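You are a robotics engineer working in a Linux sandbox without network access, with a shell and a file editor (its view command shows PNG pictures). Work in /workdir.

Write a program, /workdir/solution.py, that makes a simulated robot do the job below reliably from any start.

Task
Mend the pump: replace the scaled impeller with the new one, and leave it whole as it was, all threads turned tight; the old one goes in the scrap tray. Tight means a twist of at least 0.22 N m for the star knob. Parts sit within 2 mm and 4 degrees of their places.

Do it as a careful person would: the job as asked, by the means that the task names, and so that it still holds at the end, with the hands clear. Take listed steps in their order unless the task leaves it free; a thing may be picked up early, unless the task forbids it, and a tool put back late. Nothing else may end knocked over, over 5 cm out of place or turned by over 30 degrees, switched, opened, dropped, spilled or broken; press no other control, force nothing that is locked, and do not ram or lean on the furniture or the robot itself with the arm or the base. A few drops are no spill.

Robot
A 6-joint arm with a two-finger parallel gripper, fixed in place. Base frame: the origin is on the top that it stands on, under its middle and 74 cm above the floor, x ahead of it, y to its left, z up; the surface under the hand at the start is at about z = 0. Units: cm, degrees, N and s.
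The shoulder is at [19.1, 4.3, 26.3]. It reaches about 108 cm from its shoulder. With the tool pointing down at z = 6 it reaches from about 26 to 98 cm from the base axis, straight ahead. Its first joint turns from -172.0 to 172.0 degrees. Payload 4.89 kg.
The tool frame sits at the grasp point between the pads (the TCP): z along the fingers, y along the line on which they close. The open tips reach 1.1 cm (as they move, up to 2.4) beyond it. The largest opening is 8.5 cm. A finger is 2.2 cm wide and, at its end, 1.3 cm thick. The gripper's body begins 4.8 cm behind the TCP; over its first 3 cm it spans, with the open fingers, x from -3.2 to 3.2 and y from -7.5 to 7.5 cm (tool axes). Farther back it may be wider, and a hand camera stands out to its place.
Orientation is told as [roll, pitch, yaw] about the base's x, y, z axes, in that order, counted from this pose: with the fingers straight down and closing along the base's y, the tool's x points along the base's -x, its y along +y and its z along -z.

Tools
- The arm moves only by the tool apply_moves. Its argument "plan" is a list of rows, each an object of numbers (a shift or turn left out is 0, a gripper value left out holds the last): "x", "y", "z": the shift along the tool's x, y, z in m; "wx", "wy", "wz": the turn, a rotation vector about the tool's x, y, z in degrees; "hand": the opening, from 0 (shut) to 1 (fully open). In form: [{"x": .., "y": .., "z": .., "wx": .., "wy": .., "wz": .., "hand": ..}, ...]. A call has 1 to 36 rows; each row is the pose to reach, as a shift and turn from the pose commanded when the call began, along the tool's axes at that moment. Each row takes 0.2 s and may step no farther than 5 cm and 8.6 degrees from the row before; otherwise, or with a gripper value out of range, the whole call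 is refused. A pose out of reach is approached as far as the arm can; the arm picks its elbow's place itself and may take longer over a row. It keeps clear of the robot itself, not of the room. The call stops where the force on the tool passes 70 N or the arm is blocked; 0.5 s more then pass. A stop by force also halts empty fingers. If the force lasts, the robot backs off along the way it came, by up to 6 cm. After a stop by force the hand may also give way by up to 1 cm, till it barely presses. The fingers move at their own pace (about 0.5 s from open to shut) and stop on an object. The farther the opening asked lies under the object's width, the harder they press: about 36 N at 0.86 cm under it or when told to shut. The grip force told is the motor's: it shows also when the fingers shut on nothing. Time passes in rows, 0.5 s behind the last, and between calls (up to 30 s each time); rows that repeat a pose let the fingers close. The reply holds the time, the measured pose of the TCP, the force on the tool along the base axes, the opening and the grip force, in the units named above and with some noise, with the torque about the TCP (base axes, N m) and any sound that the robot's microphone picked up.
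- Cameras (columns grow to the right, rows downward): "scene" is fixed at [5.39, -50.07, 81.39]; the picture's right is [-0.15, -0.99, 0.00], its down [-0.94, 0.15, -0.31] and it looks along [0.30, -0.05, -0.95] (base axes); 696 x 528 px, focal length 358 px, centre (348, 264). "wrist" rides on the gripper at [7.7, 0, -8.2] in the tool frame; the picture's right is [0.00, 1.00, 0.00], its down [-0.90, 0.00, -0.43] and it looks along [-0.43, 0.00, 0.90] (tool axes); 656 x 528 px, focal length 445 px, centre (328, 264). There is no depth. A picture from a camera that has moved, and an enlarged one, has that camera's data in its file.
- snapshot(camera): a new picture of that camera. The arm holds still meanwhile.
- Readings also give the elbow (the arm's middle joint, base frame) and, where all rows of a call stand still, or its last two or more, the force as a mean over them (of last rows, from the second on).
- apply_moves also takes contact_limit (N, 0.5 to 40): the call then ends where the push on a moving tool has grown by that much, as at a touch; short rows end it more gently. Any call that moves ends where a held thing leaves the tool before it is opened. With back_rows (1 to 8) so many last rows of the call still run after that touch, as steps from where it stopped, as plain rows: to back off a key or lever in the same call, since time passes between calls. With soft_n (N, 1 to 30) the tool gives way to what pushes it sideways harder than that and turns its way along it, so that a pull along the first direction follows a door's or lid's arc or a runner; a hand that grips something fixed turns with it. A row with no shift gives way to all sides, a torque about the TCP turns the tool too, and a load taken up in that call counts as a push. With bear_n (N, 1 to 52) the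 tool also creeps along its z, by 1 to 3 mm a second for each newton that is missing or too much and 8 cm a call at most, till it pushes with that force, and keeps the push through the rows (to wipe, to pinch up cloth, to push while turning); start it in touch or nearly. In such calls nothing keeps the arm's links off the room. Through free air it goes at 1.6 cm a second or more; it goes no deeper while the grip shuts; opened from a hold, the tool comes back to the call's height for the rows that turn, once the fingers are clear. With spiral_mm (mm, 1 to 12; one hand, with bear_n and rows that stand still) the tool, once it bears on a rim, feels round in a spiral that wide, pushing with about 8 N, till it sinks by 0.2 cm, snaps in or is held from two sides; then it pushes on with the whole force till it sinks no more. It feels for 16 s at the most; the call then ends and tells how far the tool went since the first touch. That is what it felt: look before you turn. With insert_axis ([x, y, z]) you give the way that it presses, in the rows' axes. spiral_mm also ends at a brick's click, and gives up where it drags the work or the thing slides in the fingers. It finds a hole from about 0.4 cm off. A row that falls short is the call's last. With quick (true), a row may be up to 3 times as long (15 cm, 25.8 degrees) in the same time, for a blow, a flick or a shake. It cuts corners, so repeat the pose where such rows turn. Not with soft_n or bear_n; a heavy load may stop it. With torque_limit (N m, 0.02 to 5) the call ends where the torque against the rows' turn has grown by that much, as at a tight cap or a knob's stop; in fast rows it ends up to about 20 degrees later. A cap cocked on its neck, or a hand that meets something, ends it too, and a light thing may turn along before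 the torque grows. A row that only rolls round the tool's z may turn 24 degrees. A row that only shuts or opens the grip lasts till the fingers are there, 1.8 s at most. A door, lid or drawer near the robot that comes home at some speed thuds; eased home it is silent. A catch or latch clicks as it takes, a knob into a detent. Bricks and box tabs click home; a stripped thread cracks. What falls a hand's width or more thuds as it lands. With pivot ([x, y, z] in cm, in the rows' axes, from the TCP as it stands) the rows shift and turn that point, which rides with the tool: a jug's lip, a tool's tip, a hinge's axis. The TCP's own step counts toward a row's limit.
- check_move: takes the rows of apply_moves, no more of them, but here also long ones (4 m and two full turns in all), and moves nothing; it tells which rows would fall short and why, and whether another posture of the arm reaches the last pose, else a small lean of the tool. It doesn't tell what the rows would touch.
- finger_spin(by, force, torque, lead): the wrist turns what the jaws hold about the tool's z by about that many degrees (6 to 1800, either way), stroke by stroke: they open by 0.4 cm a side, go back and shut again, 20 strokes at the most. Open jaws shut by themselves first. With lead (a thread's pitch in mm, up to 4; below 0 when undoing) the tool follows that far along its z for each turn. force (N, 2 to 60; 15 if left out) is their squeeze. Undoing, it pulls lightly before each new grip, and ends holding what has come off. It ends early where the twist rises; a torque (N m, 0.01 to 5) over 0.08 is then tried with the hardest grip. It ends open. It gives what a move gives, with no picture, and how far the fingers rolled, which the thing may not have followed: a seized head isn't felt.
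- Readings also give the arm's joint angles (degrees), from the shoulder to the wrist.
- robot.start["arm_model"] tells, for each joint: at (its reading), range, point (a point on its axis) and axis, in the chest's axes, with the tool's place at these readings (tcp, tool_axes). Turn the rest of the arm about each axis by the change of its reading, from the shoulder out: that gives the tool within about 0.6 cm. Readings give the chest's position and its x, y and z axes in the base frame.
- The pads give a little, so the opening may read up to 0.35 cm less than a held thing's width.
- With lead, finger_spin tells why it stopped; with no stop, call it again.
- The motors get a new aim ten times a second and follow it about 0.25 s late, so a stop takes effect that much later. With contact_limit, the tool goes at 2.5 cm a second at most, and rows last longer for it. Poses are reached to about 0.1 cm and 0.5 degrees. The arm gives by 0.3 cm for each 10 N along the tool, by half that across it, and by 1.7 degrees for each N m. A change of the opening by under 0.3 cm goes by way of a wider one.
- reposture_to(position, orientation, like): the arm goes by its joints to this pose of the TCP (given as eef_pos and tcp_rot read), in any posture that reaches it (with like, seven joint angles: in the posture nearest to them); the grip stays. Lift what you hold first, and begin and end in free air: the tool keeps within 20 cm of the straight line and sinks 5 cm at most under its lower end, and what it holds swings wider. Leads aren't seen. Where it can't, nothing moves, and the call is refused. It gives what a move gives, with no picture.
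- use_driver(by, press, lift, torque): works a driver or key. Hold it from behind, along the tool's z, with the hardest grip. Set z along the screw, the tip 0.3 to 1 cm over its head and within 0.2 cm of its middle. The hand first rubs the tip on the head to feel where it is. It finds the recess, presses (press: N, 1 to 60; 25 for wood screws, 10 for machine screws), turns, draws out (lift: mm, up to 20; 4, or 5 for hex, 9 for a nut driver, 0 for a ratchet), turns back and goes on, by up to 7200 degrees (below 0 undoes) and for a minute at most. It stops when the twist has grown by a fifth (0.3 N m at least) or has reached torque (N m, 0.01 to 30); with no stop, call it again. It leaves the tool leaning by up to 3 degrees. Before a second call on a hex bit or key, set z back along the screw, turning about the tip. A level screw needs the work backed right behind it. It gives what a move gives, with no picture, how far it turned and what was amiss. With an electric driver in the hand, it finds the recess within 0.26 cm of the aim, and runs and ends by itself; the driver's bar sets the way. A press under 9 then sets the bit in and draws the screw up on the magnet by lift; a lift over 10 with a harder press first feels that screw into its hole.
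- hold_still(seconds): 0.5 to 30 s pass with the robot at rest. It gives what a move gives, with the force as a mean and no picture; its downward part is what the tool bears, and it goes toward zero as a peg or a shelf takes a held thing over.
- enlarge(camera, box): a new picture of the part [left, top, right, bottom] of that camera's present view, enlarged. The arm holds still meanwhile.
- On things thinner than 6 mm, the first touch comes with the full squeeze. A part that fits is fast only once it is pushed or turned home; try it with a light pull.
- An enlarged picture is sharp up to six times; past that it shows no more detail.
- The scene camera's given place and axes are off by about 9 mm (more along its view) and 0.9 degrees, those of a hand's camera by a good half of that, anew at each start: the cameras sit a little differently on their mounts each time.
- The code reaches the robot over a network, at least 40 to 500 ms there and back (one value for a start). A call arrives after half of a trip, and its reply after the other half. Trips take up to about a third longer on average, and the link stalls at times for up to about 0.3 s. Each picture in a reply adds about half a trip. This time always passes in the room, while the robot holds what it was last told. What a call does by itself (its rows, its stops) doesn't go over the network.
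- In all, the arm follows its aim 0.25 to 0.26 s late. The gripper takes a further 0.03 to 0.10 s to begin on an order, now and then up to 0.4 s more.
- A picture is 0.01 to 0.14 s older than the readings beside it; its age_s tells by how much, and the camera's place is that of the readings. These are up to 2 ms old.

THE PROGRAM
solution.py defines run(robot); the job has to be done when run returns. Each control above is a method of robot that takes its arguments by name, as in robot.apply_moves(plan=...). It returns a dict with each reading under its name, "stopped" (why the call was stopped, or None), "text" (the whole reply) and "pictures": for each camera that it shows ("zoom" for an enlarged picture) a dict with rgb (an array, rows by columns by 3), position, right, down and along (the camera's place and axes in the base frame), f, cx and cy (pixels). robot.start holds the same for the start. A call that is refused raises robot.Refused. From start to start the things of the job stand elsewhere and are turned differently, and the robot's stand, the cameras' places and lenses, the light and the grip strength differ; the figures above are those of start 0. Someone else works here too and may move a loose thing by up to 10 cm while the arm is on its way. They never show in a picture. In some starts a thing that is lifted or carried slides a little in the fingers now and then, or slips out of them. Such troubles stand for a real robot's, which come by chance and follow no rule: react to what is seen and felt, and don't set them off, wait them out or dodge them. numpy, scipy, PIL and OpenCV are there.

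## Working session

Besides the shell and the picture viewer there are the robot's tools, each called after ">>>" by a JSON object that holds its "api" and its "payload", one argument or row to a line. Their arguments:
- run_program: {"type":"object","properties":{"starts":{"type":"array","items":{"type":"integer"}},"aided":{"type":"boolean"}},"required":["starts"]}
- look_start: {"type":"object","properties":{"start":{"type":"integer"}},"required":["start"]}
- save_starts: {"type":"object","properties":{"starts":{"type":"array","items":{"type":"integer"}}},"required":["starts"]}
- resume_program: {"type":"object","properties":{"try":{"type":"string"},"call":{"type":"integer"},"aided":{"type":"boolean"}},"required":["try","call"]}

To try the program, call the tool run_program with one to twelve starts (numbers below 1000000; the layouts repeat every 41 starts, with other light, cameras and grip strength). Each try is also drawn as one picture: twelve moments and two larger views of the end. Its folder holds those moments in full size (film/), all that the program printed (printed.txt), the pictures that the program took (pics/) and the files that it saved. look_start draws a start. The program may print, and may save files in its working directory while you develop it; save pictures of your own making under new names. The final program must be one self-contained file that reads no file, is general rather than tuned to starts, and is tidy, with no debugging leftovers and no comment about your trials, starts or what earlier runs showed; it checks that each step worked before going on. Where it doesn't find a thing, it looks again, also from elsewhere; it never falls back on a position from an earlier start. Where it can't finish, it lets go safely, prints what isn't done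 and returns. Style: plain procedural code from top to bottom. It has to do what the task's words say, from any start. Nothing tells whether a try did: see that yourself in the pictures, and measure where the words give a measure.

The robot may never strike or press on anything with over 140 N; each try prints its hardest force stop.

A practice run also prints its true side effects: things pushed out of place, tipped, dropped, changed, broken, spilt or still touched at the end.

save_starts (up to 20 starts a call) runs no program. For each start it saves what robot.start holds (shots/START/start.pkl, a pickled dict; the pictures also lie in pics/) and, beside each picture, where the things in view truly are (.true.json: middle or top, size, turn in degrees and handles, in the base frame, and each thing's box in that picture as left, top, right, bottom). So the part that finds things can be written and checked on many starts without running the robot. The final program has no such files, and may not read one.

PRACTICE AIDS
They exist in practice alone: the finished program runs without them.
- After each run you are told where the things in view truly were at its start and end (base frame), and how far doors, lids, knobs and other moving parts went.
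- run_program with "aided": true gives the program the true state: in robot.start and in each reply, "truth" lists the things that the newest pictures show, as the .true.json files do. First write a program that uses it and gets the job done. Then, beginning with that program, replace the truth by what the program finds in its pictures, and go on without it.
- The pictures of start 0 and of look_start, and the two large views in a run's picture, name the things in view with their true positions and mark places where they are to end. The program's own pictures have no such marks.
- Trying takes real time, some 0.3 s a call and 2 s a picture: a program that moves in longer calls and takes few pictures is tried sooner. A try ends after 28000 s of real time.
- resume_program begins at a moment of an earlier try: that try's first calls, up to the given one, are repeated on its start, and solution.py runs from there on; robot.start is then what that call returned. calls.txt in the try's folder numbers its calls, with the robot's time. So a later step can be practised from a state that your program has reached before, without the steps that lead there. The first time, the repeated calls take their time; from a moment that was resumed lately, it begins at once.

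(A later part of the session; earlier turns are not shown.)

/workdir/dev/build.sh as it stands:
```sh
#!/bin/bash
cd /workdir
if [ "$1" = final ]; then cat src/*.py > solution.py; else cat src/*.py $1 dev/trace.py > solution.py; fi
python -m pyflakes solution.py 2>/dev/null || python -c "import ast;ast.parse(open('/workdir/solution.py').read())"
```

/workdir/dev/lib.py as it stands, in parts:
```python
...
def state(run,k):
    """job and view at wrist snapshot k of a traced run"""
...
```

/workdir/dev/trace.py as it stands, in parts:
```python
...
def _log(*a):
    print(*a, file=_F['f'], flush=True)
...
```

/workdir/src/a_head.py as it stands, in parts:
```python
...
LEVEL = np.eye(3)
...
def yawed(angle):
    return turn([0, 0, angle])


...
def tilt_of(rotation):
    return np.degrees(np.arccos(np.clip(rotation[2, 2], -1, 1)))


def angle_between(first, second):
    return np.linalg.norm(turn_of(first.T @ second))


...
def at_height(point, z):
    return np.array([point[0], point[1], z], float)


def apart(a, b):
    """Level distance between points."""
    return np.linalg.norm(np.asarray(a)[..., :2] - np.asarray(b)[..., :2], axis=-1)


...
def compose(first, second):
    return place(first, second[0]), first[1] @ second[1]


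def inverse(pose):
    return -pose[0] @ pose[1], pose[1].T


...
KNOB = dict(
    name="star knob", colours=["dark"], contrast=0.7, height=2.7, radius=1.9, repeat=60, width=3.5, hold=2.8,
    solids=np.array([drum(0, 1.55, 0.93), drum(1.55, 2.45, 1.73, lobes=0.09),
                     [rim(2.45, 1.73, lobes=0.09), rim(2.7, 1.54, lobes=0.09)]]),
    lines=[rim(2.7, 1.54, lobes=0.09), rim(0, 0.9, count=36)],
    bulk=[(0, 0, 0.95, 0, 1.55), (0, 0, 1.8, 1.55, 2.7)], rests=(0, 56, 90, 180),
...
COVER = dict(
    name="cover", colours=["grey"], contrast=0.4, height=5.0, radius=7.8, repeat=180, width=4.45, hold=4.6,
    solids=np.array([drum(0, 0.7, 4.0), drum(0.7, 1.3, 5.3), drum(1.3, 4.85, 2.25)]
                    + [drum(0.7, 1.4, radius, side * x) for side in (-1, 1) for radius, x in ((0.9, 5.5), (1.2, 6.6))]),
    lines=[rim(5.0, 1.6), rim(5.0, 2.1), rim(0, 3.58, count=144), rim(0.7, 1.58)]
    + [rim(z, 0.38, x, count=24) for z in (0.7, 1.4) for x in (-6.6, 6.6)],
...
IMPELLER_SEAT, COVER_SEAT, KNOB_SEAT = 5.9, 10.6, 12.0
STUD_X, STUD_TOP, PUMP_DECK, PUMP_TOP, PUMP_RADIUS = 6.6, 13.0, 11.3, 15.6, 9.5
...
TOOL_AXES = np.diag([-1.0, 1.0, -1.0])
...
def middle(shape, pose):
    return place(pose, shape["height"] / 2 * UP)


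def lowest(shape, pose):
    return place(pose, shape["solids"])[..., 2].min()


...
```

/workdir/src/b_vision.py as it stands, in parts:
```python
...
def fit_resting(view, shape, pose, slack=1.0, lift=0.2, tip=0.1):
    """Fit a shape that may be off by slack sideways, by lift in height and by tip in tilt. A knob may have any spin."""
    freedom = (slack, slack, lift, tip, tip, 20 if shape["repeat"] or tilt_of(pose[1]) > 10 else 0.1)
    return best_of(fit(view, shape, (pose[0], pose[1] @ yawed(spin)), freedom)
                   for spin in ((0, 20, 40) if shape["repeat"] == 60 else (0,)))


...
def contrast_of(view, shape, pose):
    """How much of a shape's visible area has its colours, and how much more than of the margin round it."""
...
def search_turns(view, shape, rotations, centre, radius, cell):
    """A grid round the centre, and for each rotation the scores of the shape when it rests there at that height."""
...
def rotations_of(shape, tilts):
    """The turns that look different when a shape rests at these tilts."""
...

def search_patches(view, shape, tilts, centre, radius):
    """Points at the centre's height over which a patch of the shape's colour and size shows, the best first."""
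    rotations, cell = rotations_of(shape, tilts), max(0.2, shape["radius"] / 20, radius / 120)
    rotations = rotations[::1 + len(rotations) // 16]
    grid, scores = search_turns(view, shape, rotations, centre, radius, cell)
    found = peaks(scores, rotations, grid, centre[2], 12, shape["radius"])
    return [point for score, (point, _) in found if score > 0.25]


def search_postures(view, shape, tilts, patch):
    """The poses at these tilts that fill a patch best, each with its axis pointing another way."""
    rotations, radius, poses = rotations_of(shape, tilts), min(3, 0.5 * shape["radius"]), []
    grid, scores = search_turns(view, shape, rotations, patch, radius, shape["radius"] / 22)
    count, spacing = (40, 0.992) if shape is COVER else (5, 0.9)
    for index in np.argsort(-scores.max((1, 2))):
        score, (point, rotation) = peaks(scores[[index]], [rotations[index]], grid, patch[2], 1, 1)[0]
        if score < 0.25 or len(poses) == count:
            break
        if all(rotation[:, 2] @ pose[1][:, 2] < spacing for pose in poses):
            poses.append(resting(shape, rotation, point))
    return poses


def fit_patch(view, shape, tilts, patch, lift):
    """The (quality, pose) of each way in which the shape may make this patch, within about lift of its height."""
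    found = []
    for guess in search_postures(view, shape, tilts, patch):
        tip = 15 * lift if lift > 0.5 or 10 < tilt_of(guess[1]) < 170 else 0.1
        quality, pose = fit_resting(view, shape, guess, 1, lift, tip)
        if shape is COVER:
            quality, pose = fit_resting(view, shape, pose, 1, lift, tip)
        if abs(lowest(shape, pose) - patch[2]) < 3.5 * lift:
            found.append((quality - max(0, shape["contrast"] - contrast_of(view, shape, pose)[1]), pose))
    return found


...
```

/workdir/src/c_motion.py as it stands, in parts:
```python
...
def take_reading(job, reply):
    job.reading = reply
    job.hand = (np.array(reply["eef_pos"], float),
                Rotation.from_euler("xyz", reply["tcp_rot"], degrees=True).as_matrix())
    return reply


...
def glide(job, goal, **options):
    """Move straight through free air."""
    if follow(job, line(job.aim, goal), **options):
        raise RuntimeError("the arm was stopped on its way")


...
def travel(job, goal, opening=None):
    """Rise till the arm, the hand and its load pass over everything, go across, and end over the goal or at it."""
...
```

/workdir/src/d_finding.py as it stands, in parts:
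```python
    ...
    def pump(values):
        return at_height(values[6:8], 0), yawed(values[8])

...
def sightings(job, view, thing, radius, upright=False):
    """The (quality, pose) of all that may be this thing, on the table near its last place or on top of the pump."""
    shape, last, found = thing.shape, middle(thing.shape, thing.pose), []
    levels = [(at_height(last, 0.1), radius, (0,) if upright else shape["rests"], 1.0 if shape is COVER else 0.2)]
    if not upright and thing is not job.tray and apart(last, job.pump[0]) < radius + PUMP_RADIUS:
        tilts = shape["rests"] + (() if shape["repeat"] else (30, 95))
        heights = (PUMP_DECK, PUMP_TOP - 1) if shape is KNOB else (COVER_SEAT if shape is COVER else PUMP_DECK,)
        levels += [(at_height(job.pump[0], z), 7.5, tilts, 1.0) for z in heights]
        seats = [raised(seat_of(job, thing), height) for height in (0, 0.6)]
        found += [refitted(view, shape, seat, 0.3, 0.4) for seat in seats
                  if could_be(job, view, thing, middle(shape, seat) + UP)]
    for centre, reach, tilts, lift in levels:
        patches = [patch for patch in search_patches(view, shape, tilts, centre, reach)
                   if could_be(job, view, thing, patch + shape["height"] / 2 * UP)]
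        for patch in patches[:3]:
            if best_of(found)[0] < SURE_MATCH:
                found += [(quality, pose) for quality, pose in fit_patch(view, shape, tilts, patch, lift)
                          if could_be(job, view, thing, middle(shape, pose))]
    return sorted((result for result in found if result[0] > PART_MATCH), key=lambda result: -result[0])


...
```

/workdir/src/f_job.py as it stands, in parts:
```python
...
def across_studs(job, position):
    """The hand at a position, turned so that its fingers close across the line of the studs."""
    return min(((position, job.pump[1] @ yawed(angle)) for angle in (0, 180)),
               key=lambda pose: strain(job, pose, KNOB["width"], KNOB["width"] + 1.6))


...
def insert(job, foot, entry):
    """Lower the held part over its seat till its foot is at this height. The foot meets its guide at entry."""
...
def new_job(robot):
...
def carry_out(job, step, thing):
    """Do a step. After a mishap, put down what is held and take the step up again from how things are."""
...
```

View /tmp/m.png

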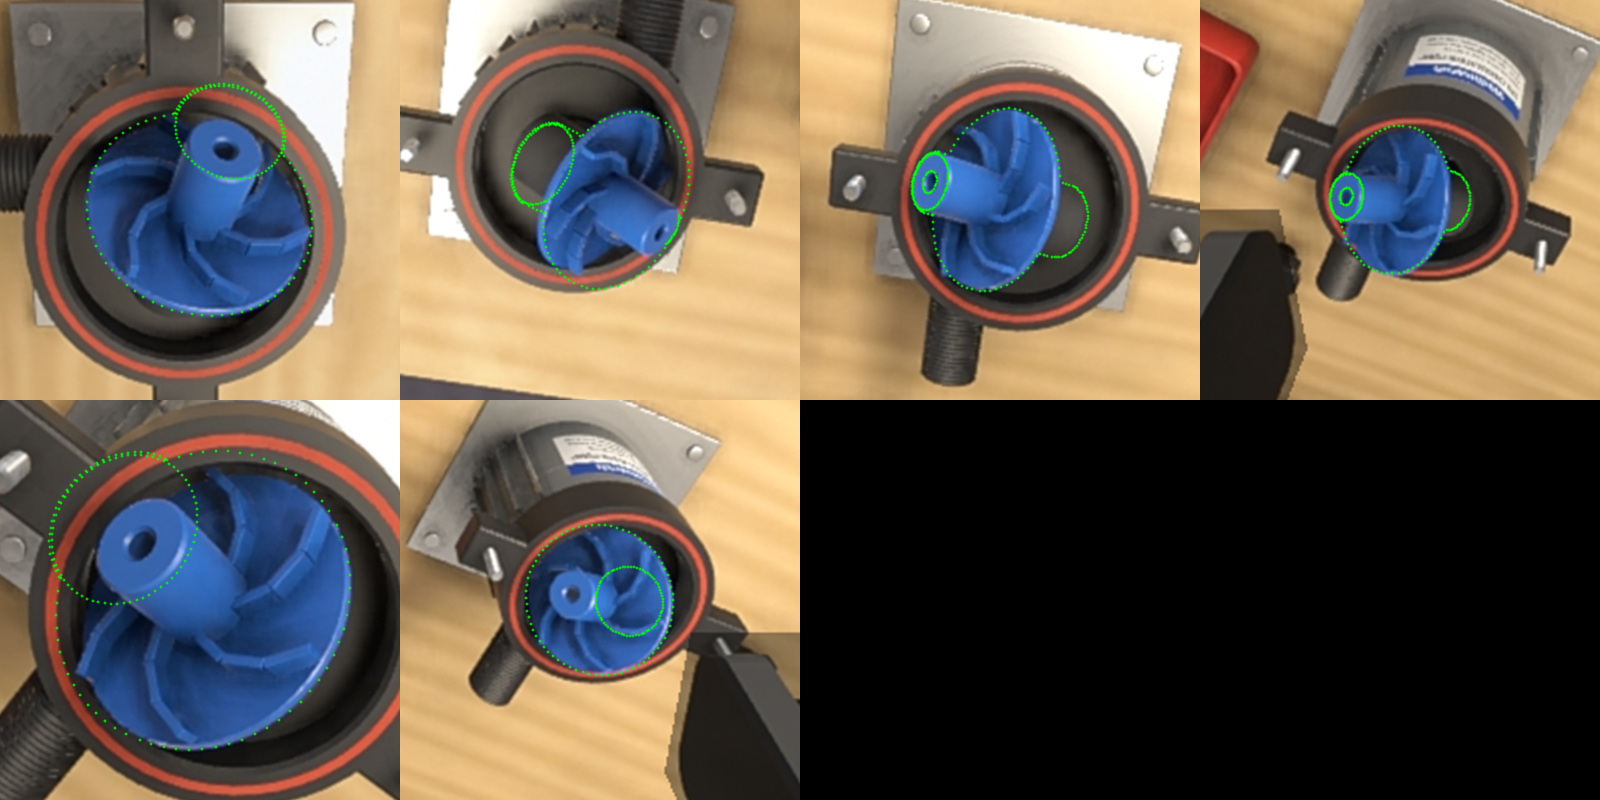

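```bash
cd /workdir; cat dev/ed.py; rm -rf src_v4; cp -r src src_v4; python - <<'E'
def sub(p,a,b):
    s=open(p).read(); assert s.count(a)==1,(p,a,s.count(a)); open(p,'w').write(s.replace(a,b))
p='src/b_vision.py'
sub(p,'''def search_patches(view, shape, tilts, centre, radius):
    """Points at the centre's height over which a patch of the shape's colour and size shows, the best first."""
    rotations, cell = rotations_of(shape, tilts), max(0.2, shape["radius"] / 20, radius / 120)
    rotations = rotations[::1 + len(rotations) // 16]
    grid, scores = search_turns(view, shape, rotations, centre, radius, cell)
''','''def showing(shape, point):
    """What stands out of a shape that lies at this point. On the pump, an impeller's dark foot does not."""
    if shape["repeat"] or point[2] < IMPELLER_SEAT:
        return shape
    return dict(shape, solids=shape["solids"][1:], colours=shape["colours"][:1])


def search_patches(view, shape, tilts, centre, radius):
    """Points at the centre's height over which a patch of the shape's colour and size shows, the best first."""
    rotations, cell = rotations_of(shape, tilts), max(0.2, shape["radius"] / 20, radius / 120)
    rotations = rotations[::1 + len(rotations) // 16]
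    grid, scores = search_turns(view, showing(shape, centre), rotations, centre, radius, cell)
''')
sub(p,'''def search_postures(view, shape, tilts, patch):''','''def search_postures(view, shape, tilts, patch, thorough):''')
sub(p,'''(40, 0.992) if shape is COVER else (5, 0.9)''','''(40, 0.992) if thorough else (5, 0.9)''')
sub(p,'''    found = []
    for guess in search_postures(view, shape, tilts, patch):
''','''    found, shown, thorough = [], showing(shape, patch), lift > 0.5 and shape is not KNOB
    for guess in search_postures(view, shown, tilts, patch, thorough):
''')
sub(p,'''        if shape is COVER:
            quality, pose = fit_resting(view, shape, pose, 1, lift, tip)
        if abs(lowest(shape, pose) - patch[2]) < 3.5 * lift:
            found.append((quality - max(0, shape["contrast"] - contrast_of(view, shape, pose)[1]), pose))
''','''        if thorough:
            quality, pose = fit_resting(view, shape, pose, 1, lift, tip)
        if abs(lowest(shown, pose) - patch[2]) < 3.5 * lift:
            found.append((quality - max(0, shape["contrast"] - contrast_of(view, shown, pose)[1]), pose))
''')
p='src/d_finding.py'
sub(p,'''(() if shape["repeat"] else (30, 95))''','''(() if shape["repeat"] else (25, 45, 95))''')
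sub(p,'''(COVER_SEAT if shape is COVER else PUMP_DECK,)''','''(COVER_SEAT,)''')
E
cat > /tmp/t.py <<'E'
import sys; sys.path.insert(0,'/workdir/dev')
from lib import *
import time
ims=[]
for k in (58,59,60,61,62,63,64,65,66,67,68):
    job,view=state('027_start20',k); shape=job.new.shape
    job.new.pose=(job.pump[0],LEVEL); job.new.lost=True
    t0=time.time()
    R=sightings(job,view,job.new,10)
    print(k,round(time.time()-t0,1),[(round(float(q),2),middle(shape,po).round(1).tolist(),round(tilt_of(po[1]))) for q,po in R[:1]+[r for r in R if angle_between(r[1][1],R[0][1][1])>0 and r[1][1][:,2]@R[0][1][1][:,2]<0.9][:2]])
E
python /tmp/t.py
```

```text
def sub(f,a,b):
    f='/workdir/src/'+f; s=open(f).read(); assert s.count(a)==1,(f,s.count(a),a); open(f,'w').write(s.replace(a,b))
def fn(f,name,new):
    """replace a top-level function"""
    import re
    f='/workdir/src/'+f; s=open(f).read()
    m=re.search(r'^def %s\(.*?(?=^\n\n(?:def |# -)|\Z)'%name,s,re.S|re.M); assert m,name
    s=s[:m.start()]+(new.strip('\n')+'\n' if new.strip() else '')+s[m.end():]
    if not new.strip(): s=s.replace('\n\n\n\n\n','\n\n\n')
    open(f,'w').write(s)
58 4.7 [(0.76, [30.7, -63.8, 12.7], 46), (0.65, [30.8, -63.7, 12.7], 22), (0.62, [30.7, -63.7, 12.8], 22)]
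59 12.9 [(0.63, [30.2, -64.1, 14.2], 47), (0.61, [30.4, -64.0, 13.8], 35), (0.59, [31.9, -63.0, 10.0], 24)]
60 3.5 [(0.81, [30.8, -64.1, 12.7], 51), (0.53, [30.5, -63.5, 11.8], 32), (0.53, [30.7, -63.5, 11.9], 141)]
61 0.3 []
62 3.9 [(0.83, [31.2, -64.0, 12.9], 51), (0.65, [31.7, -63.8, 13.4], 17), (0.64, [31.9, -63.7, 13.6], 139)]
63 3.7 [(0.84, [30.8, -64.1, 12.5], 52), (0.57, [30.8, -63.9, 12.5], 23), (0.54, [31.5, -64.0, 13.8], 134)]
64 0.3 []
65 9.6 [(0.66, [31.3, -62.8, 14.1], 51), (0.65, [32.2, -61.6, 15.9], 129), (0.62, [32.3, -63.9, 13.6], 63)]
66 4.0 [(0.83, [30.5, -63.9, 12.5], 51), (0.69, [31.0, -63.7, 12.3], 130), (0.68, [30.9, -63.7, 12.3], 130)]
67 7.5 [(0.7, [29.3, -64.0, 12.7], 39), (0.62, [29.6, -63.3, 13.7], 125), (0.61, [29.6, -63.3, 13.6], 127)]
68 13.4 [(0.66, [30.8, -64.0, 12.5], 38), (0.58, [30.8, -63.8, 12.5], 43), (0.57, [30.8, -63.8, 12.5], 43)]
```

```bash
cd /workdir; cat > dev/x7.py <<'E'

def drop_impeller(job, rng, part):
    u = yawed(rng.uniform(0, 360)) @ np.array([1.0, 0, 0])
    moving = rng.random() < 0.5
    r = rng.uniform(1.0, 3.5) if moving else rng.uniform(0.2, 2.5)
    foot = 15.3 if moving else rng.uniform(13.3, 15.3)
    start = across_studs(job, at_height(job.pump[0], foot + 7.4) + (r * u - 6 * u if moving else r * u))
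    travel(job, start); glide(job, start)
    rows = []
    for d in ([1.5, 3, 4.5, 6, 7, 7.5, 7.5] if moving else [0, 0, 0, 0]):
        shift, _ = compose(inverse(job.aim), (start[0] + d * u, start[1])); v = TOOL_AXES @ shift / 100
        rows.append(dict(x=v[0], y=v[1], z=v[2]))
    rows[2]['hand'] = (job.width + 1.5) / 8.5
    job.held = None
    take_reading(job, job.robot.apply_moves(plan=rows)); job.aim = job.hand
    part.pose, part.lost = compose(job.hand, job.grasp), True
    _log('INJECT', part.shape['name'], moving, round(r, 1))

def run(robot):
    job = new_job(robot)
    rng = np.random.default_rng(int(abs(sum(robot.start['eef_pos'])) * 1000) + SEED)
    for step, thing in ((prepare, None), (unscrew, job.knobs[0]), (unscrew, job.knobs[1]), (put_aside, job.cover)):
        carry_out(job, step, thing)
    for part in (job.old, job.new):
        for n in range(ROUNDS):
            carry_out(job, pick_up, part)
            drop_impeller(job, rng, part)
            t = ([t for t in job.robot.snapshot(camera='wrist')['truth'] if t['name'] == part.shape['name']] + [None])[0]
            _log('CASE', t); print(t and (round(float(apart(t['centre'], job.pump[0])), 1), t['centre'][2], t['tilt']), end=' ')
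            try:
                carry_out(job, scrap if n == ROUNDS - 1 and part is job.old else put_aside if n < ROUNDS - 1 else fit_part, part); print('ok', end='; ')
            except RuntimeError as e:
                print('FAILED', e); return
SEED, ROUNDS = 1, 3
E
dev/build.sh dev/x7.py
```

```text
(no output)
```

>>> {"api": "run_program", "payload": {
  "starts": [0,9,16,20,25,29],
  "aided": true
}}

```text
start 0: the program ran to its end; ended at 3720 s after 722 calls; force stops 0; side effects: none; picture: runs/028_start0/film.png
truly, at the start (base frame, cm): new impeller middle [15.7, -74.1, 3.5], turned 5.0 degrees; pump cover middle [30.5, -65.0, 13.1], turned 90.0 degrees; star knob middle [30.5, -71.6, 13.4], turned 90.0 degrees; star knob middle [30.5, -58.4, 13.4], turned 90.0 degrees; scaled impeller middle [30.5, -65.0, 9.4], turned 90.0 degrees; pump scrap top [30.6, -47.4, 0.4], turned 173.0 degrees; scrap tray middle [30.6, -47.4, 1.8], turned 173.0 degrees
truly, at the end (base frame, cm): new impeller middle [29.5, -66.4, 13.0], turned -164.0 degrees; pump cover middle [11.6, -54.0, 2.5], turned 70.0 degrees; star knob middle [24.5, -82.0, 1.4], turned 60.0 degrees; scaled impeller middle [30.8, -47.3, 3.9], turned 173.0 degrees; pump scrap top [30.6, -47.4, 0.4], turned 173.0 degrees; scrap tray middle [30.6, -47.4, 1.8], turned 173.0 degrees; leaflet middle [-9.4, -57.4, 13.3], turned 89.0 degrees
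(0.5, 12.2, 69) ok; (3.7, 13.1, 39) ok; (3.8, 12.8, 52) ok; (1.0, 12.1, 51) ok; (1.7, 13.0, 0) FAILED the new impeller could not be picked up

start 9: the program ran to its end; ended at 7789 s after 1148 calls; force stops 0; side effects: none; picture: runs/028_start9/film.png
truly, at the start (base frame, cm): new impeller middle [72.5, 7.7, 3.5], turned 144.0 degrees; pump cover middle [50.0, 20.5, 13.1], turned 180.0 degrees; star knob middle [56.6, 20.5, 13.3], turned 180.0 degrees; star knob middle [43.4, 20.5, 13.3], turned 180.0 degrees; pump scrap top [30.0, 23.1, 0.4], turned -147.0 degrees
truly, at the end (base frame, cm): new impeller middle [72.5, 7.7, 3.5], turned 144.0 degrees; pump cover middle [71.9, 22.5, 2.5], turned 179.0 degrees; star knob middle [86.9, 20.2, 1.4], turned -90.0 degrees; star knob middle [82.8, 12.3, 1.4], turned -90.0 degrees; scaled impeller middle [48.6, 18.9, 13.0], turned 62.0 degrees; pump scrap top [30.0, 23.1, 0.4], turned -147.0 degrees; leaflet middle [38.5, -6.7, 13.3], turned -175.0 degrees; scrap tray middle [30.0, 23.1, 1.8], turned -147.0 degrees
(2.1, 13.0, 0) FAILED the scaled impeller could not be picked up

start 16: the program ran to its end; ended at 2894 s after 581 calls; force stops 0; side effects: none; picture: runs/028_start16/film.png
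truly, at the start (base frame, cm): new impeller middle [28.2, -77.8, 3.5], turned -82.0 degrees; pump cover middle [25.5, -60.0, 13.1], turned 90.0 degrees; star knob middle [25.5, -66.6, 13.4], turned 90.0 degrees; star knob middle [25.5, -53.4, 13.4], turned 90.0 degrees; scaled impeller middle [25.5, -60.0, 9.4], turned 90.0 degrees; pump scrap top [14.6, -44.1, 0.4], turned 121.0 degrees
truly, at the end (base frame, cm): new impeller middle [25.5, -60.0, 9.4], turned 131.0 degrees; pump cover middle [11.3, -76.9, 2.5], turned 75.0 degrees; star knob middle [7.4, -57.9, 1.4], turned 45.0 degrees; scaled impeller middle [14.4, -43.2, 3.9], turned -73.0 degrees; pump scrap top [14.6, -44.1, 0.4], turned 121.0 degrees; scrap tray middle [14.6, -44.1, 1.8], turned 121.0 degrees; leaflet middle [-13.7, -65.5, 13.3], turned 93.0 degrees
(0.2, 9.4, 0) ok; (0.4, 12.1, 71) ok; (2.0, 13.0, 0) ok; (0.1, 9.4, 0) ok; (3.8, 12.8, 52) ok; (0.1, 9.4, 0) ok;

start 20: the program ran to its end; ended at 1142 s after 320 calls; force stops 0; side effects: none; picture: runs/028_start20/film.png
truly, at the start (base frame, cm): new impeller middle [13.7, -76.2, 3.5], turned -39.0 degrees; pump cover middle [30.4, -65.0, 13.1], turned 90.0 degrees; star knob middle [30.4, -71.6, 13.4], turned 90.0 degrees; star knob middle [30.4, -58.4, 13.4], turned 90.0 degrees; scaled impeller middle [30.4, -65.0, 9.4], turned 90.0 degrees; pump scrap top [23.7, -45.9, 0.4], turned -97.0 degrees; rubber gasket middle [33.3, 13.0, 1.9], turned 90.0 degrees; gasket rest middle [33.3, 13.0, 0.9], turned 90.0 degrees
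truly, at the end (base frame, cm): new impeller middle [30.3, -65.0, 9.4], turned -19.0 degrees; pump cover middle [31.3, -28.0, 2.5], turned 105.0 degrees; star knob middle [24.4, -82.1, 1.4], turned 60.0 degrees; star knob middle [13.3, -59.1, 1.4], turned 165.0 degrees; leaflet middle [-9.5, -59.9, 13.3], turned 84.0 degrees
(0.1, 9.4, 0) ok; (0.6, 12.4, 40) ok; (0.0, 9.4, 0) ok; (16.5, 3.0, 62) ok; (3.8, 12.8, 51) ok; (1.2, 12.1, 52) ok;

start 25: the program ran to its end; ended at 2282 s after 504 calls; force stops 0; side effects: none; picture: runs/028_start25/film.png
truly, at the start (base frame, cm): new impeller middle [54.8, 33.8, 3.5], turned 29.0 degrees; pump cover middle [40.0, 30.5, 13.1], turned -180.0 degrees; star knob middle [46.6, 30.5, 13.3], turned -180.0 degrees; star knob middle [33.4, 30.5, 13.3], turned -180.0 degrees; scaled impeller middle [40.0, 30.5, 9.4], turned 180.0 degrees; pump scrap top [20.6, 31.5, 0.4], turned 121.0 degrees; leaflet middle [46.6, -4.5, 13.3], turned -165.0 degrees
truly, at the end (base frame, cm): new impeller middle [40.1, 30.5, 9.4], turned -122.0 degrees; pump cover middle [68.0, 27.6, 2.5], turned 162.0 degrees; star knob middle [82.0, 23.6, 1.4], turned -90.0 degrees; star knob middle [81.8, 32.4, 1.4], turned 165.0 degrees; scaled impeller middle [20.1, 31.2, 3.9], turned -117.0 degrees; pump scrap top [20.6, 31.5, 0.4], turned 121.0 degrees; scrap tray middle [20.6, 31.5, 1.8], turned 121.0 degrees; leaflet middle [46.6, -4.5, 13.3], turned -165.0 degrees
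(1.0, 12.0, 51) ok; (3.8, 12.8, 52) ok; (1.1, 12.1, 53) ok; (1.8, 13.0, 0) ok; (0.8, 12.2, 50) ok; (1.5, 13.0, 0) ok;

start 29: the program ran to its end; ended at 1987 s after 458 calls; force stops 0; side effects: pump scaled was dropped, not set down; picture: runs/028_start29/film.png
truly, at the start (base frame, cm): new impeller middle [53.4, -53.6, 3.5], turned -103.0 degrees; pump cover middle [39.2, -45.6, 13.1], turned 135.0 degrees; star knob middle [43.9, -50.3, 13.3], turned 135.0 degrees; star knob middle [34.6, -40.9, 13.3], turned 135.0 degrees; scaled impeller middle [39.2, -45.6, 9.4], turned 135.0 degrees; pump scrap top [15.1, -35.6, 0.4], turned 113.0 degrees; scrap tray middle [15.1, -35.6, 1.8], turned 113.0 degrees
truly, at the end (base frame, cm): new impeller middle [53.4, -53.6, 3.5], turned -103.0 degrees; pump cover middle [57.3, -67.8, 2.5], turned 135.0 degrees; star knob middle [21.3, -50.8, 1.4], turned -120.0 degrees; star knob middle [30.3, -29.7, 1.4], turned -165.0 degrees; scaled impeller middle [7.5, -58.3, 3.0], turned -177.0 degrees; pump scrap top [15.1, -35.6, 0.4], turned 113.0 degrees; leaflet middle [25.3, -77.1, 13.3], turned 151.0 degrees
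(3.8, 12.9, 50) FAILED the scaled impeller was not found
```

```bash
cd /workdir; dev/L 028_start9 "INJECT" 60 190; echo; dev/L 028_start29 "INJECT" 75 190
```

```text
INJECT scaled impeller False 2.0
CASE {'name': 'scaled impeller' 'centre': [48.6 18.9 13.0] 'size': [7.0 7.0 7.0] 'yaw': 62.0 'tilt': 0 'foot_top_z': [9.5 16.5]}
>put_aside scaled impeller
>find scaled impeller
#95 6  t599 [48.46 18.75 32.13] [-0.1 0.1 -0.3] F [0.2 1.0 0.2] Tz 0.01 w 8.48 j7 7.4 
<sightings 0 []
#97 24  t616 [48.59 18.85 39.89] [0.1 -0.1 97.4] F [-0.4 -0.3 -0.6] Tz 0.02 w 8.48 j7 -90.3 
<sightings 7 [[0.61 (50.15 22.28 11.17 y-118.4 t87.9@-119)] [0.56 (53.49 17.23 11.12 y172.3 t87.3@173)] [0.56 (48.59 19.67 9.45 y-0.4 t11.4@-92)]]
#99 7  t634 [48.47 19.29 26.39] [-0.1 0.1 97.9] F [-0.4 0.3 -0.8] Tz 0.0 w 8.48 j7 -90.1 
<sightings 0 []
<spot scaled impeller 5 -> 0.00 q0.35 pose=(50.15 22.28 11.17 y-118.4 t87.9@-119)
#101 2  t651 [49.96 17.79 26.45] [-0.1 0.0 96.0] F [0.2 -0.3 0.0] Tz -0.02 w 8.48 j7 -90.4 
<sightings 2 [[0.52 (46.27 22.06 12.03 y-56.5 t98.0@-57)] [0.50 (50.25 22.02 13.66 y-117.9 t87.7@-118)]]
<spot scaled impeller 5 -> 0.52 q0.36 pose=(46.27 22.06 12.03 y-56.5 t98.0@-57)
#103 2  t669 [48.52 19.07 27.96] [0.2 0.0 97.5] F [-0.2 0.1 0.5] Tz 0.02 w 8.48 j7 -90.0 
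<sightings 1 [[0.59 (50.15 22.39 11.42 y-118.4 t91.0@-120)]]
<spot scaled impeller 5 -> 0.59 q0.39 pose=(50.15 22.39 11.42 y-118.4 t91.0@-120)
#105 2  t680 [48.65 18.84 28.38] [0.2 -0.1 97.5] F [0.0 0.0 0.4] Tz 0.0 w 8.48 j7 -90.4 
<sightings 2 [[0.55 (48.19 21.02 15.56 y-86.6 t128.5@-81)] [0.51 (49.31 22.39 13.52 y-109.0 t133.1@-115)]]
<spot scaled impeller 5 -> 0.55 q0.36 pose=(48.19 21.02 15.56 y-86.6 t128.5@-81)
#107 30  t706 [48.52 18.79 39.92] [0.2 -0.1 -38.1] F [-0.7 1.3 0.1] Tz -0.01 w 8.48 j7 45.2 
#108 12  t709 [48.56 18.84 39.95] [0.1 -0.1 -82.8] F [-0.5 0.0 0.4] Tz 0.01 w 8.48 j7 90.0 
<sightings 1 [[0.50 (47.62 14.23 5.37 y-118.3 t129.8@-118)]]
#110 12  t722 [46.34 11.76 18.07] [0.1 0.1 -32.2] F [0.0 0.0 -0.7] Tz -0.01 w 8.48 j7 29.8 
<sightings 0 []
<spot scaled impeller 5 -> 0.00 q0.20 pose=(47.62 14.23 5.37 y-118.3 t129.8@-118)
#112 30  t747 [68.76 19.44 39.85] [0.2 0.2 80.5] F [-0.1 0.4 0.2] Tz -0.04 w 8.48 j7 -75.1 
#113 6  t749 [71.96 20.45 39.96] [-0.2 -0.1 96.3] F [0.6 -0.7 0.9] Tz 0.0 w 8.48 j7 -90.3 
<sightings 5 [[0.68 (48.82 21.76 13.56 y-112.0 t128.5@-110)] [0.61 (50.25 20.65 5.76 y-0.1 t0.0@165)] [0.61 (45.62 19.60 12.26 y-12.8 t65.6@-12)]]
#115 12  t768 [50.32 20.82 24.27] [0.0 -0.1 99.0] F [0.2 -0.1 0.2] Tz 0.01 w 8.48 j7 -89.7 
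<sightings 3 [[0.60 (47.95 20.51 10.02 y-73.6 t30.3@-69)] [0.57 (48.44 20.60 9.12 y-79.6 t28.5@-96)] [0.51 (48.07 21.30 14.61 y-74.9 t135.8@-76)]]
<spot scaled impeller 5 -> 0.60 q0.29 pose=(47.95 20.51 10.02 y-73.6 t30.3@-69)
#117 5  t785 [48.22 16.33 29.37] [-0.2 0.1 94.0] F [-0.4 -0.4 0.2] Tz 0.0 w 8.48 j7 -90.0 
<sightings 7 [[0.60 (48.43 21.19 10.29 y-88.2 t40.1@-86)] [0.56 (47.08 21.65 13.33 y-56.6 t132.3@-58)] [0.56 (48.14 20.82 15.44 y-86.5 t135.0@-80)]]
<spot scaled impeller 5 -> 0.60 q0.38 pose=(48.43 21.19 10.29 y-88.2 t40.1@-86)
#119 4  t803 [50.06 20.64 24.98] [0.0 0.0 99.1] F [0.8 0.2 0.8] Tz 0.0 w 8.48 j7 -90.0 
<sightings 2 [[0.64 (47.73 20.44 9.99 y-59.8 t30.9@-60)] [0.50 (48.68 20.42 9.80 y-103.2 t25.4@-96)]]
<spot scaled impeller 5 -> 0.64 q0.30 pose=(47.73 20.44 9.99 y-59.8 t30.9@-60)
<find scaled impeller -> None q0.30 pose=(47.73 20.44 9.99 y-59.8 t30.9@-60)
>take scaled impeller
<choose_grasp scaled impeller -> G(49.65 17.17 16.34 y90.4 t30.9@-60) w2.2 s0 
#121 8  t822 [52.54 12.82 24.9] [16.9 -26.6 86.6] F [0.4 0.2 0.0] Tz -0.01 w 4.43 j7 -107.5 
#122 1 {'cl': 5} t823 [52.38 12.74 24.99] [16.9 -26.5 86.6] F [0.7 0.0 -0.7] Tz -0.01 w 4.43 j7 -107.6 
<sightings 11 [[0.61 (47.58 22.04 13.66 y-71.5 t95.5@-72)] [0.60 (46.30 19.99 10.14 y-15.8 t49.4@-17)] [0.59 (50.77 21.07 11.79 y-132.8 t65.0@-132)]]
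<spot scaled impeller 14 -> 0.61 q0.45 pose=(47.58 22.04 13.66 y-71.5 t95.5@-72)
#124 1  t842 [52.38 12.75 24.99] [16.9 -26.5 86.6] F [-0.3 0.1 -0.1] Tz 0.02 w 4.43 j7 -107.6 
<choose_grasp scaled impeller -> G(49.81 15.11 14.18 y107.9 t35.5@-72) w2.2 s60 
#125 6  t844 [51.46 9.47 22.91] [-0.2 -35.5 107.9] F [-1.1 0.0 -0.5] Tz -0.03 w 4.43 j7 -133.7 
#126 2 {'cl': 5} t845 [51.53 9.58 22.43] [0.0 -35.5 107.8] F [0.5 0.2 0.2] Tz 0.02 w 4.43 j7 -133.4 
<sightings 7 [[0.57 (47.43 22.11 14.80 y-69.6 t125.8@-67)] [0.57 (47.45 22.15 14.80 y-68.9 t126.4@-67)] [0.55 (50.66 21.24 12.06 y-126.7 t68.2@-128)]]
<spot scaled impeller 14 -> 0.57 q0.41 pose=(47.43 22.11 14.80 y-69.6 t125.8@-67)
#128 1  t864 [51.53 9.58 22.44] [0.0 -35.4 107.8] F [0.0 -0.3 0.1] Tz 0.03 w 4.43 j7 -133.4 
<choose_grasp scaled impeller -> G(48.15 20.43 15.19 y113.4 t25.8@-67) w3.0 s100 
#129 4  t866 [49.95 16.59 24.19] [-0.2 -25.5 113.7] F [-0.1 -0.1 0.0] Tz -0.02 w 5.2 j7 -124.0 
#130 1 {'cl': 5} t867 [49.95 16.58 24.19] [-0.2 -25.7 113.6] F [-0.2 -0.3 1.0] Tz 0.04 w 5.2 j7 -124.1 
<sightings 0 []
<spot scaled impeller 14 -> 0.00 q0.29 pose=(47.43 22.11 14.80 y-69.6 t125.8@-67)
#132 1  t880 [49.95 16.58 24.19] [-0.2 -25.7 113.6] F [-0.4 -0.2 -0.2] Tz 0.01 w 5.2 j7 -124.1 
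>find scaled impeller
#133 11  t884 [47.34 22.01 31.9] [0.1 0.1 132.7] F [-1.1 -0.2 -0.8] Tz -0.01 w 8.51 j7 -121.2 

INJECT scaled impeller True 1.1
CASE {'name': 'scaled impeller' 'centre': [36.8 -48.5 12.9] 'size': [7.0 7.0 7.0] 'yaw': 52.0 'tilt': 50 'foot_top_z': [7.7 18.1]}
>put_aside scaled impeller
>find scaled impeller
#95 5  t540 [41.36 -44.04 31.8] [-0.2 0.1 -45.0] F [-0.3 0.2 0.7] Tz 0.01 w 8.5 j7 -19.9 
<sightings 6 [[0.78 (38.15 -46.10 10.78 y-126.8 t48.9@-119)] [0.74 (38.15 -46.08 10.78 y-105.8 t49.3@-119)] [0.74 (38.14 -46.10 10.82 y-113.6 t48.0@-119)]]
#97 4  t549 [36.82 -48.54 27.86] [0.0 0.0 -41.0] F [-0.7 0.6 0.5] Tz 0.02 w 8.5 j7 -30.1 
<sightings 8 [[0.82 (38.10 -46.07 10.87 y-112.3 t50.0@-119)] [0.82 (38.10 -46.07 10.89 y-122.6 t49.9@-119)] [0.81 (38.11 -46.08 10.88 y-116.2 t49.9@-119)]]
<spot scaled impeller 5 -> 0.82 q0.43 pose=(38.10 -46.07 10.87 y-112.3 t50.0@-119)
<find scaled impeller -> None q0.43 pose=(38.10 -46.07 10.87 y-112.3 t50.0@-119)
>take scaled impeller
<choose_grasp scaled impeller -> G(35.36 -51.03 15.63 y-58.9 t50.0@-119) w2.2 s0 
#99 13  t559 [31.55 -57.72 24.02] [45.8 22.4 -49.6] F [0.6 -0.1 -0.1] Tz 0.02 w 4.35 j7 -38.4 
#100 4 {'cl': 5} t561 [31.55 -57.71 22.1] [45.8 22.4 -49.6] F [0.2 -0.3 -1.6] Tz 0.0 w 4.35 j7 -38.4 
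<spot scaled impeller 14 -> 0.87 q0.87 pose=(38.02 -46.11 10.89 y-111.2 t50.5@-118)
#102 12 {'cl': 5} t564 [33.96 -53.9 18.23] [46.2 22.8 -47.8] F [-0.5 -0.8 0.1] Tz 0.04 w 4.35 j7 -37.9 
<refit scaled impeller -> True q0.83 pose=(38.09 -46.06 10.86 y-111.4 t50.6@-118)
#104 9 {'cl': 5} t567 [35.39 -51.15 15.5] [46.3 22.9 -48.3] F [0.6 0.8 0.2] Tz 0.01 w 4.35 j7 -36.6 
<refit scaled impeller -> True q0.85 pose=(38.14 -46.00 10.83 y-111.6 t50.9@-118)
#106 1 {'cl': 5} t568 [35.38 -51.08 15.54] [47.1 22.8 -48.0] F [-0.2 0.4 1.2] Tz 0.02 w 4.35 j7 -37.1 
#107 1  t570 [35.37 -51.12 15.57] [46.9 22.7 -48.1] F [0.4 -0.9 1.2] Tz -0.04 w 2.12 j7 -37.1 
TRUE scaled impeller [36.9 -48.4] y49.0 t49 z7.6
<take_hold scaled impeller 2.20 -> None 
#108 6 {'cl': 15} t572 [35.39 -50.94 18.05] [47.0 22.8 -48.0] F [-0.3 -0.6 -0.9] Tz -0.02 w 2.12 j7 -37.1 
TRUE scaled impeller [37.0 -48.2] y48.0 t49 z10.1
TRUE scaled impeller [37.0 -48.3] y48.0 t49 z10.1
<check_grip -> True q0.93 grasp=(0.07 0.01 -7.53 y-53.5 t0.0@115) part=(38.20 -45.82 13.29 y-111.6 t51.0@-118)
<draw_up -> None 
<take -> None 
>park
<parking_place scaled impeller -> [42.3 -63.63 0.0] 
#110 13  t575 [36.78 -53.73 22.88] [36.8 17.2 -49.8] F [-0.1 0.3 0.0] Tz -0.01 w 0.0 j7 -33.1 heard: thud | STOP 7: the held thing left the tool; the commanded pose is now the measured one
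TRUE scaled impeller [14.2 -52.9] y-44.0 t62 z-3.0 ; leaflet [25.3 -77.1] y151.0 t0 z0.0
#111 1  t576 [36.78 -53.74 22.86] [36.8 17.3 -49.8] F [0.0 0.2 -0.6] Tz -0.03 w 3.08 j7 -33.1 
TRUE scaled impeller [8.0 -56.3] y-135.0 t62 z-3.0
!carry_over RuntimeError('the scaled impeller has slipped out of the fingers')
!park RuntimeError('the scaled impeller has slipped out of the fingers')
!put_aside RuntimeError('the scaled impeller has slipped out of the fingers')
>put_aside scaled impeller
>find scaled impeller
#112 13  t580 [39.01 -49.6 32.09] [0.1 0.0 -43.3] F [-0.3 0.8 0.7] Tz 0.0 w 8.53 j7 -26.1 
TRUE scaled impeller [7.5 -58.3] y-177.0 t62 z-1.8
<sightings 0 []
#114 17  t591 [39.17 -49.59 39.97] [0.2 0.1 20.6] F [0.3 -0.2 1.0] Tz 0.02 w 8.53 j7 -89.8 
<sightings 0 []
#116 30  t600 [39.08 -49.46 40.05] [-0.1 0.0 -141.3] F [0.3 0.4 0.2] Tz -0.02 w 8.53 j7 72.1 
#117 7  t603 [39.12 -49.47 39.92] [-0.1 0.0 -159.1] F [0.5 -0.3 0.3] Tz 0.03 w 8.53 j7 89.9 
<sightings 2 [[0.52 (10.73 -54.96 5.45 y-102.9 t130.8@-103)] [0.51 (7.37 -60.41 1.25 y60.0 t59.7@60)]]
#119 25  t612 [10.21 -57.71 22.08] [0.1 0.0 -39.1] F [-0.3 -0.4 -0.3] Tz -0.04 w 8.53 j7 -60.1 
<sightings 0 []
<spot scaled impeller 5 -> 0.00 q0.45 pose=(10.73 -54.96 5.45 y-102.9 t130.8@-103)
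#121 2  t616 [8.96 -57.84 21.76] [0.1 0.0 -40.5] F [0.2 0.3 0.2] Tz 0.01 w 8.53 j7 -60.0 
<sightings 0 []
<spot scaled impeller 5 -> 0.00 q0.45 pose=(7.37 -60.41 1.25 y60.0 t59.7@60)
#123 30  t625 [61.23 -45.77 39.95] [0.2 0.0 39.2] F [0.0 0.2 -0.3] Tz 0.0 w 8.53 j7 -89.6 
#124 1  t626 [61.33 -45.69 40.06] [0.2 0.0 39.7] F [-0.3 -0.1 -0.3] Tz 0.01 w 8.53 j7 -90.0 
<sightings 0 []
#126 30  t634 [61.2 -45.56 40.19] [0.1 0.1 -122.2] F [-0.6 -0.3 -0.8] Tz -0.04 w 8.53 j7 71.9 
#127 7  t636 [61.29 -45.55 40.09] [0.0 0.1 -140.3] F [0.3 -0.4 -0.2] Tz 0.02 w 8.53 j7 90.0 
<sightings 0 []
#129 30  t656 [52.16 -29.04 40.0] [-0.4 0.0 18.2] F [-0.1 0.0 -0.4] Tz 0.01 w 8.53 j7 -64.5 
#130 9  t659 [50.26 -26.69 39.96] [0.0 -0.2 43.9] F [-0.2 -0.1 -0.2] Tz 0.0 w 8.53 j7 -90.1 
<sightings 0 []
#132 30  t667 [50.26 -26.57 40.01] [-0.1 0.1 -117.8] F [-0.4 0.6 -0.4] Tz -0.01 w 8.53 j7 71.8 
#133 7  t669 [50.28 -26.59 39.96] [0.1 -0.3 -135.8] F [-0.8 0.1 0.2] Tz 0.03 w 8.53 j7 90.0 
<sightings 0 []
#135 30  t679 [28.77 -26.61 39.95] [-0.2 -0.3 13.6] F [0.3 0.1 0.5] Tz 0.01 w 8.53 j7 -85.7 
#136 3  t681 [28.35 -26.46 39.94] [0.0 0.2 17.5] F [0.1 0.6 -0.2] Tz 0.01 w 8.53 j7 -89.9 
<sightings 0 []
#138 30  t692 [28.27 -26.63 40.0] [-0.1 -0.1 -140.8] F [-0.1 0.2 -0.8] Tz 0.03 w 8.53 j7 68.1 
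#139 8  t694 [28.38 -26.61 39.98] [-0.1 -0.1 -162.4] F [0.5 -0.6 0.1] Tz 0.0 w 8.53 j7 89.9 
<sightings 0 []
#141 30  t704 [18.04 -45.06 39.95] [0.2 -0.3 -8.9] F [-0.8 -0.4 0.6] Tz -0.03 w 8.53 j7 -83.0 
#142 4  t706 [17.27 -45.64 39.93] [-0.1 0.1 -2.5] F [-0.3 -0.7 -0.7] Tz -0.01 w 8.53 j7 -90.2 
<sightings 3 [[0.56 (39.04 -45.67 6.43 y134.9 t0.0@-107)] [0.54 (39.20 -45.63 6.18 y134.9 t0.0@-23)] [0.51 (51.87 -51.71 1.54 y-138.0 t63.8@-138)]]
```

```bash
cd /workdir; grep -n "#96 \|#98 \|#100 \|#116 " runs/028_start9/log.txt; grep -n "#113 \|#118 \|#120 \|#122 " runs/028_start29/log.txt; for s in 0 16 25 20; do echo == $s; grep -n "CASE\|^ *!\|<take -" runs/028_start$s/log.txt | cut -c1-150 | head -40; done
```

```text
208:      #96 snaps wrist w32
211:      #98 snaps wrist w33
214:      #100 snaps wrist w34
242:      #116 snaps wrist w41
248:      #113 snaps wrist w38
255:      #118 snaps wrist w40
258:      #120 snaps wrist w41
262:      #122 snaps wrist w42
== 0
151:    <take -> None 
196:    <take -> None 
205:CASE {'name': 'scaled impeller', 'centre': [30.0, -65.1, 12.2], 'size': [7.0, 7.0, 7.0], 'yaw': -14.0, 'tilt': 69, 'foot_top_z': [6.9, 17.5]}
327:    <take -> None 
371:    <take -> None 
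381:CASE {'name': 'scaled impeller', 'centre': [31.8, -68.4, 13.1], 'size': [7.0, 7.0, 7.0], 'yaw': -71.0, 'tilt': 39, 'foot_top_z': [7.7, 18.5]}
467:    <take -> None 
511:    <take -> None 
521:CASE {'name': 'scaled impeller', 'centre': [32.9, -67.9, 12.8], 'size': [7.0, 7.0, 7.0], 'yaw': -34.0, 'tilt': 52, 'foot_top_z': [7.5, 18.1]}
644:    <take -> None 
752:  !scrap RuntimeError('the scaled impeller could not be put in the tray')
796:    <take -> None 
834:    <take -> None 
843:CASE {'name': 'new impeller', 'centre': [31.4, -64.6, 12.1], 'size': [7.0, 7.0, 7.0], 'yaw': -79.0, 'tilt': 51, 'foot_top_z': [6.4, 17.7]}
875:    <take -> None 
916:    <take -> None 
926:CASE {'name': 'new impeller', 'centre': [29.5, -66.4, 13.0], 'size': [7.0, 7.0, 7.0], 'yaw': -164.0, 'tilt': 0, 'foot_top_z': [9.5, 16.5]}
985:    !take RuntimeError('the new impeller could not be picked up')
986:  !put_aside RuntimeError('the new impeller could not be picked up')
1076:    !take RuntimeError('the new impeller could not be picked up')
1077:  !put_aside RuntimeError('the new impeller could not be picked up')
1170:    !take RuntimeError('the new impeller could not be picked up')
1171:  !put_aside RuntimeError('the new impeller could not be picked up')
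1278:    !take RuntimeError('the new impeller could not be picked up')
1279:  !put_aside RuntimeError('the new impeller could not be picked up')
1357:    !take RuntimeError('the new impeller could not be picked up')
1358:  !put_aside RuntimeError('the new impeller could not be picked up')
1482:    !take RuntimeError('the new impeller could not be picked up')
1483:  !put_aside RuntimeError('the new impeller could not be picked up')
== 16
150:    <take -> None 
192:    <take -> None 
202:CASE {'name': 'scaled impeller', 'centre': [25.5, -60.1, 9.4], 'size': [7.0, 7.0, 7.0], 'yaw': 55.0, 'tilt': 0, 'foot_top_z': [5.9, 12.9]}
234:    <take -> None 
277:    <take -> None 
287:CASE {'name': 'scaled impeller', 'centre': [25.6, -59.5, 12.1], 'size': [7.0, 7.0, 7.0], 'yaw': 0.0, 'tilt': 71, 'foot_top_z': [6.3, 17.9]}
321:    <take -> None 
365:    <take -> None 
408:    <take -> None 
418:CASE {'name': 'scaled impeller', 'centre': [27.5, -60.2, 13.0], 'size': [7.0, 7.0, 7.0], 'yaw': -58.0, 'tilt': 0, 'foot_top_z': [9.5, 16.5]}
646:    !take RuntimeError('the scaled impeller could not be picked up')
647:  !scrap RuntimeError('the scaled impeller could not be picked up')
739:    !take RuntimeError('the scaled impeller could not be picked up')
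740:  !scrap RuntimeError('the scaled impeller could not be picked up')
817:    !take RuntimeError('the scaled impeller could not be picked up')
818:  !scrap RuntimeError('the scaled impeller could not be picked up')
933:    !take RuntimeError('the scaled impeller could not be picked up')
934:  !scrap RuntimeError('the scaled impeller could not be picked up')
964:    <take -> None 
1005:    <take -> None 
1015:CASE {'name': 'new impeller', 'centre': [25.5, -60.0, 9.4], 'size': [7.0, 7.0, 7.0], 'yaw': 168.0, 'tilt': 0, 'foot_top_z': [5.9, 12.9]}
1047:    <take -> None 
1089:    <take -> None 
1099:CASE {'name': 'new impeller', 'centre': [29.1, -61.1, 12.8], 'size': [7.0, 7.0, 7.0], 'yaw': 142.0, 'tilt': 52, 'foot_top_z': [7.3, 18.3]}
1133:    <take -> None 
1176:    <take -> None 
1186:CASE {'name': 'new impeller', 'centre': [25.5, -60.0, 9.4], 'size': [7.0, 7.0, 7.0], 'yaw': 131.0, 'tilt': 0, 'foot_top_z': [5.9, 12.9]}
== 25
152:    <take -> None 
194:    <take -> None 
204:CASE {'name': 'scaled impeller', 'centre': [39.7, 31.5, 12.0], 'size': [7.0, 7.0, 7.0], 'yaw': 119.0, 'tilt': 51, 'foot_top_z': [6.8, 17.2]}
244:    <take -> None 
286:    <take -> None 
296:CASE {'name': 'scaled impeller', 'centre': [41.3, 27.0, 12.8], 'size': [7.0, 7.0, 7.0], 'yaw': 179.0, 'tilt': 52, 'foot_top_z': [6.9, 18.8]}
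328:    <take -> None 
370:    <take -> None 
380:CASE {'name': 'scaled impeller', 'centre': [40.6, 29.7, 12.1], 'size': [7.0, 7.0, 7.0], 'yaw': -127.0, 'tilt': 53, 'foot_top_z': [6.5, 17.7]}
411:    <take -> None 
468:    <take -> None 
477:CASE {'name': 'new impeller', 'centre': [39.5, 28.8, 13.0], 'size': [7.0, 7.0, 7.0], 'yaw': 137.0, 'tilt': 0, 'foot_top_z': [9.5, 16.5]}
608:    !take RuntimeError('the new impeller could not be picked up')
609:  !put_aside RuntimeError('the new impeller could not be picked up')
639:    <take -> None 
680:    <take -> None 
690:CASE {'name': 'new impeller', 'centre': [39.9, 31.4, 12.2], 'size': [7.0, 7.0, 7.0], 'yaw': 49.0, 'tilt': 50, 'foot_top_z': [6.2, 18.2]}
722:    <take -> None 
763:    <take -> None 
773:CASE {'name': 'new impeller', 'centre': [41.4, 30.1, 13.0], 'size': [7.0, 7.0, 7.0], 'yaw': -5.0, 'tilt': 0, 'foot_top_z': [9.5, 16.5]}
925:      !take RuntimeError('the new impeller could not be picked up')
926:    !pick_up RuntimeError('the new impeller could not be picked up')
927:  !fit_part RuntimeError('the new impeller could not be picked up')
1030:      <take -> None 
== 20
155:    <take -> None 
196:    <take -> None 
207:CASE {'name': 'scaled impeller', 'centre': [30.4, -64.9, 9.4], 'size': [7.0, 7.0, 7.0], 'yaw': 55.0, 'tilt': 0, 'foot_top_z': [5.9, 12.9]}
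239:    <take -> None 
284:    <take -> None 
294:CASE {'name': 'scaled impeller', 'centre': [29.9, -65.4, 12.4], 'size': [7.0, 7.0, 7.0], 'yaw': 30.0, 'tilt': 40, 'foot_top_z': [7.1, 17.7]}
325:    <take -> None 
367:    <take -> None 
377:CASE {'name': 'scaled impeller', 'centre': [30.3, -65.0, 9.4], 'size': [7.0, 7.0, 7.0], 'yaw': 39.0, 'tilt': 0, 'foot_top_z': [5.9, 12.9]}
409:    <take -> None 
449:    <take -> None 
460:CASE {'name': 'new impeller', 'centre': [40.3, -78.2, 3.0], 'size': [7.0, 7.0, 7.0], 'yaw': 137.0, 'tilt': 62, 'foot_top_z': [-3.0, 9.0]}
494:    <take -> None 
538:    <take -> None 
548:CASE {'name': 'new impeller', 'centre': [34.0, -63.9, 12.8], 'size': [7.0, 7.0, 7.0], 'yaw': -2.0, 'tilt': 51, 'foot_top_z': [7.3, 18.4]}
580:    <take -> None 
621:    <take -> None 
631:CASE {'name': 'new impeller', 'centre': [30.0, -63.9, 12.1], 'size': [7.0, 7.0, 7.0], 'yaw': 8.0, 'tilt': 52, 'foot_top_z': [6.4, 17.7]}
687:      <take -> None 
```

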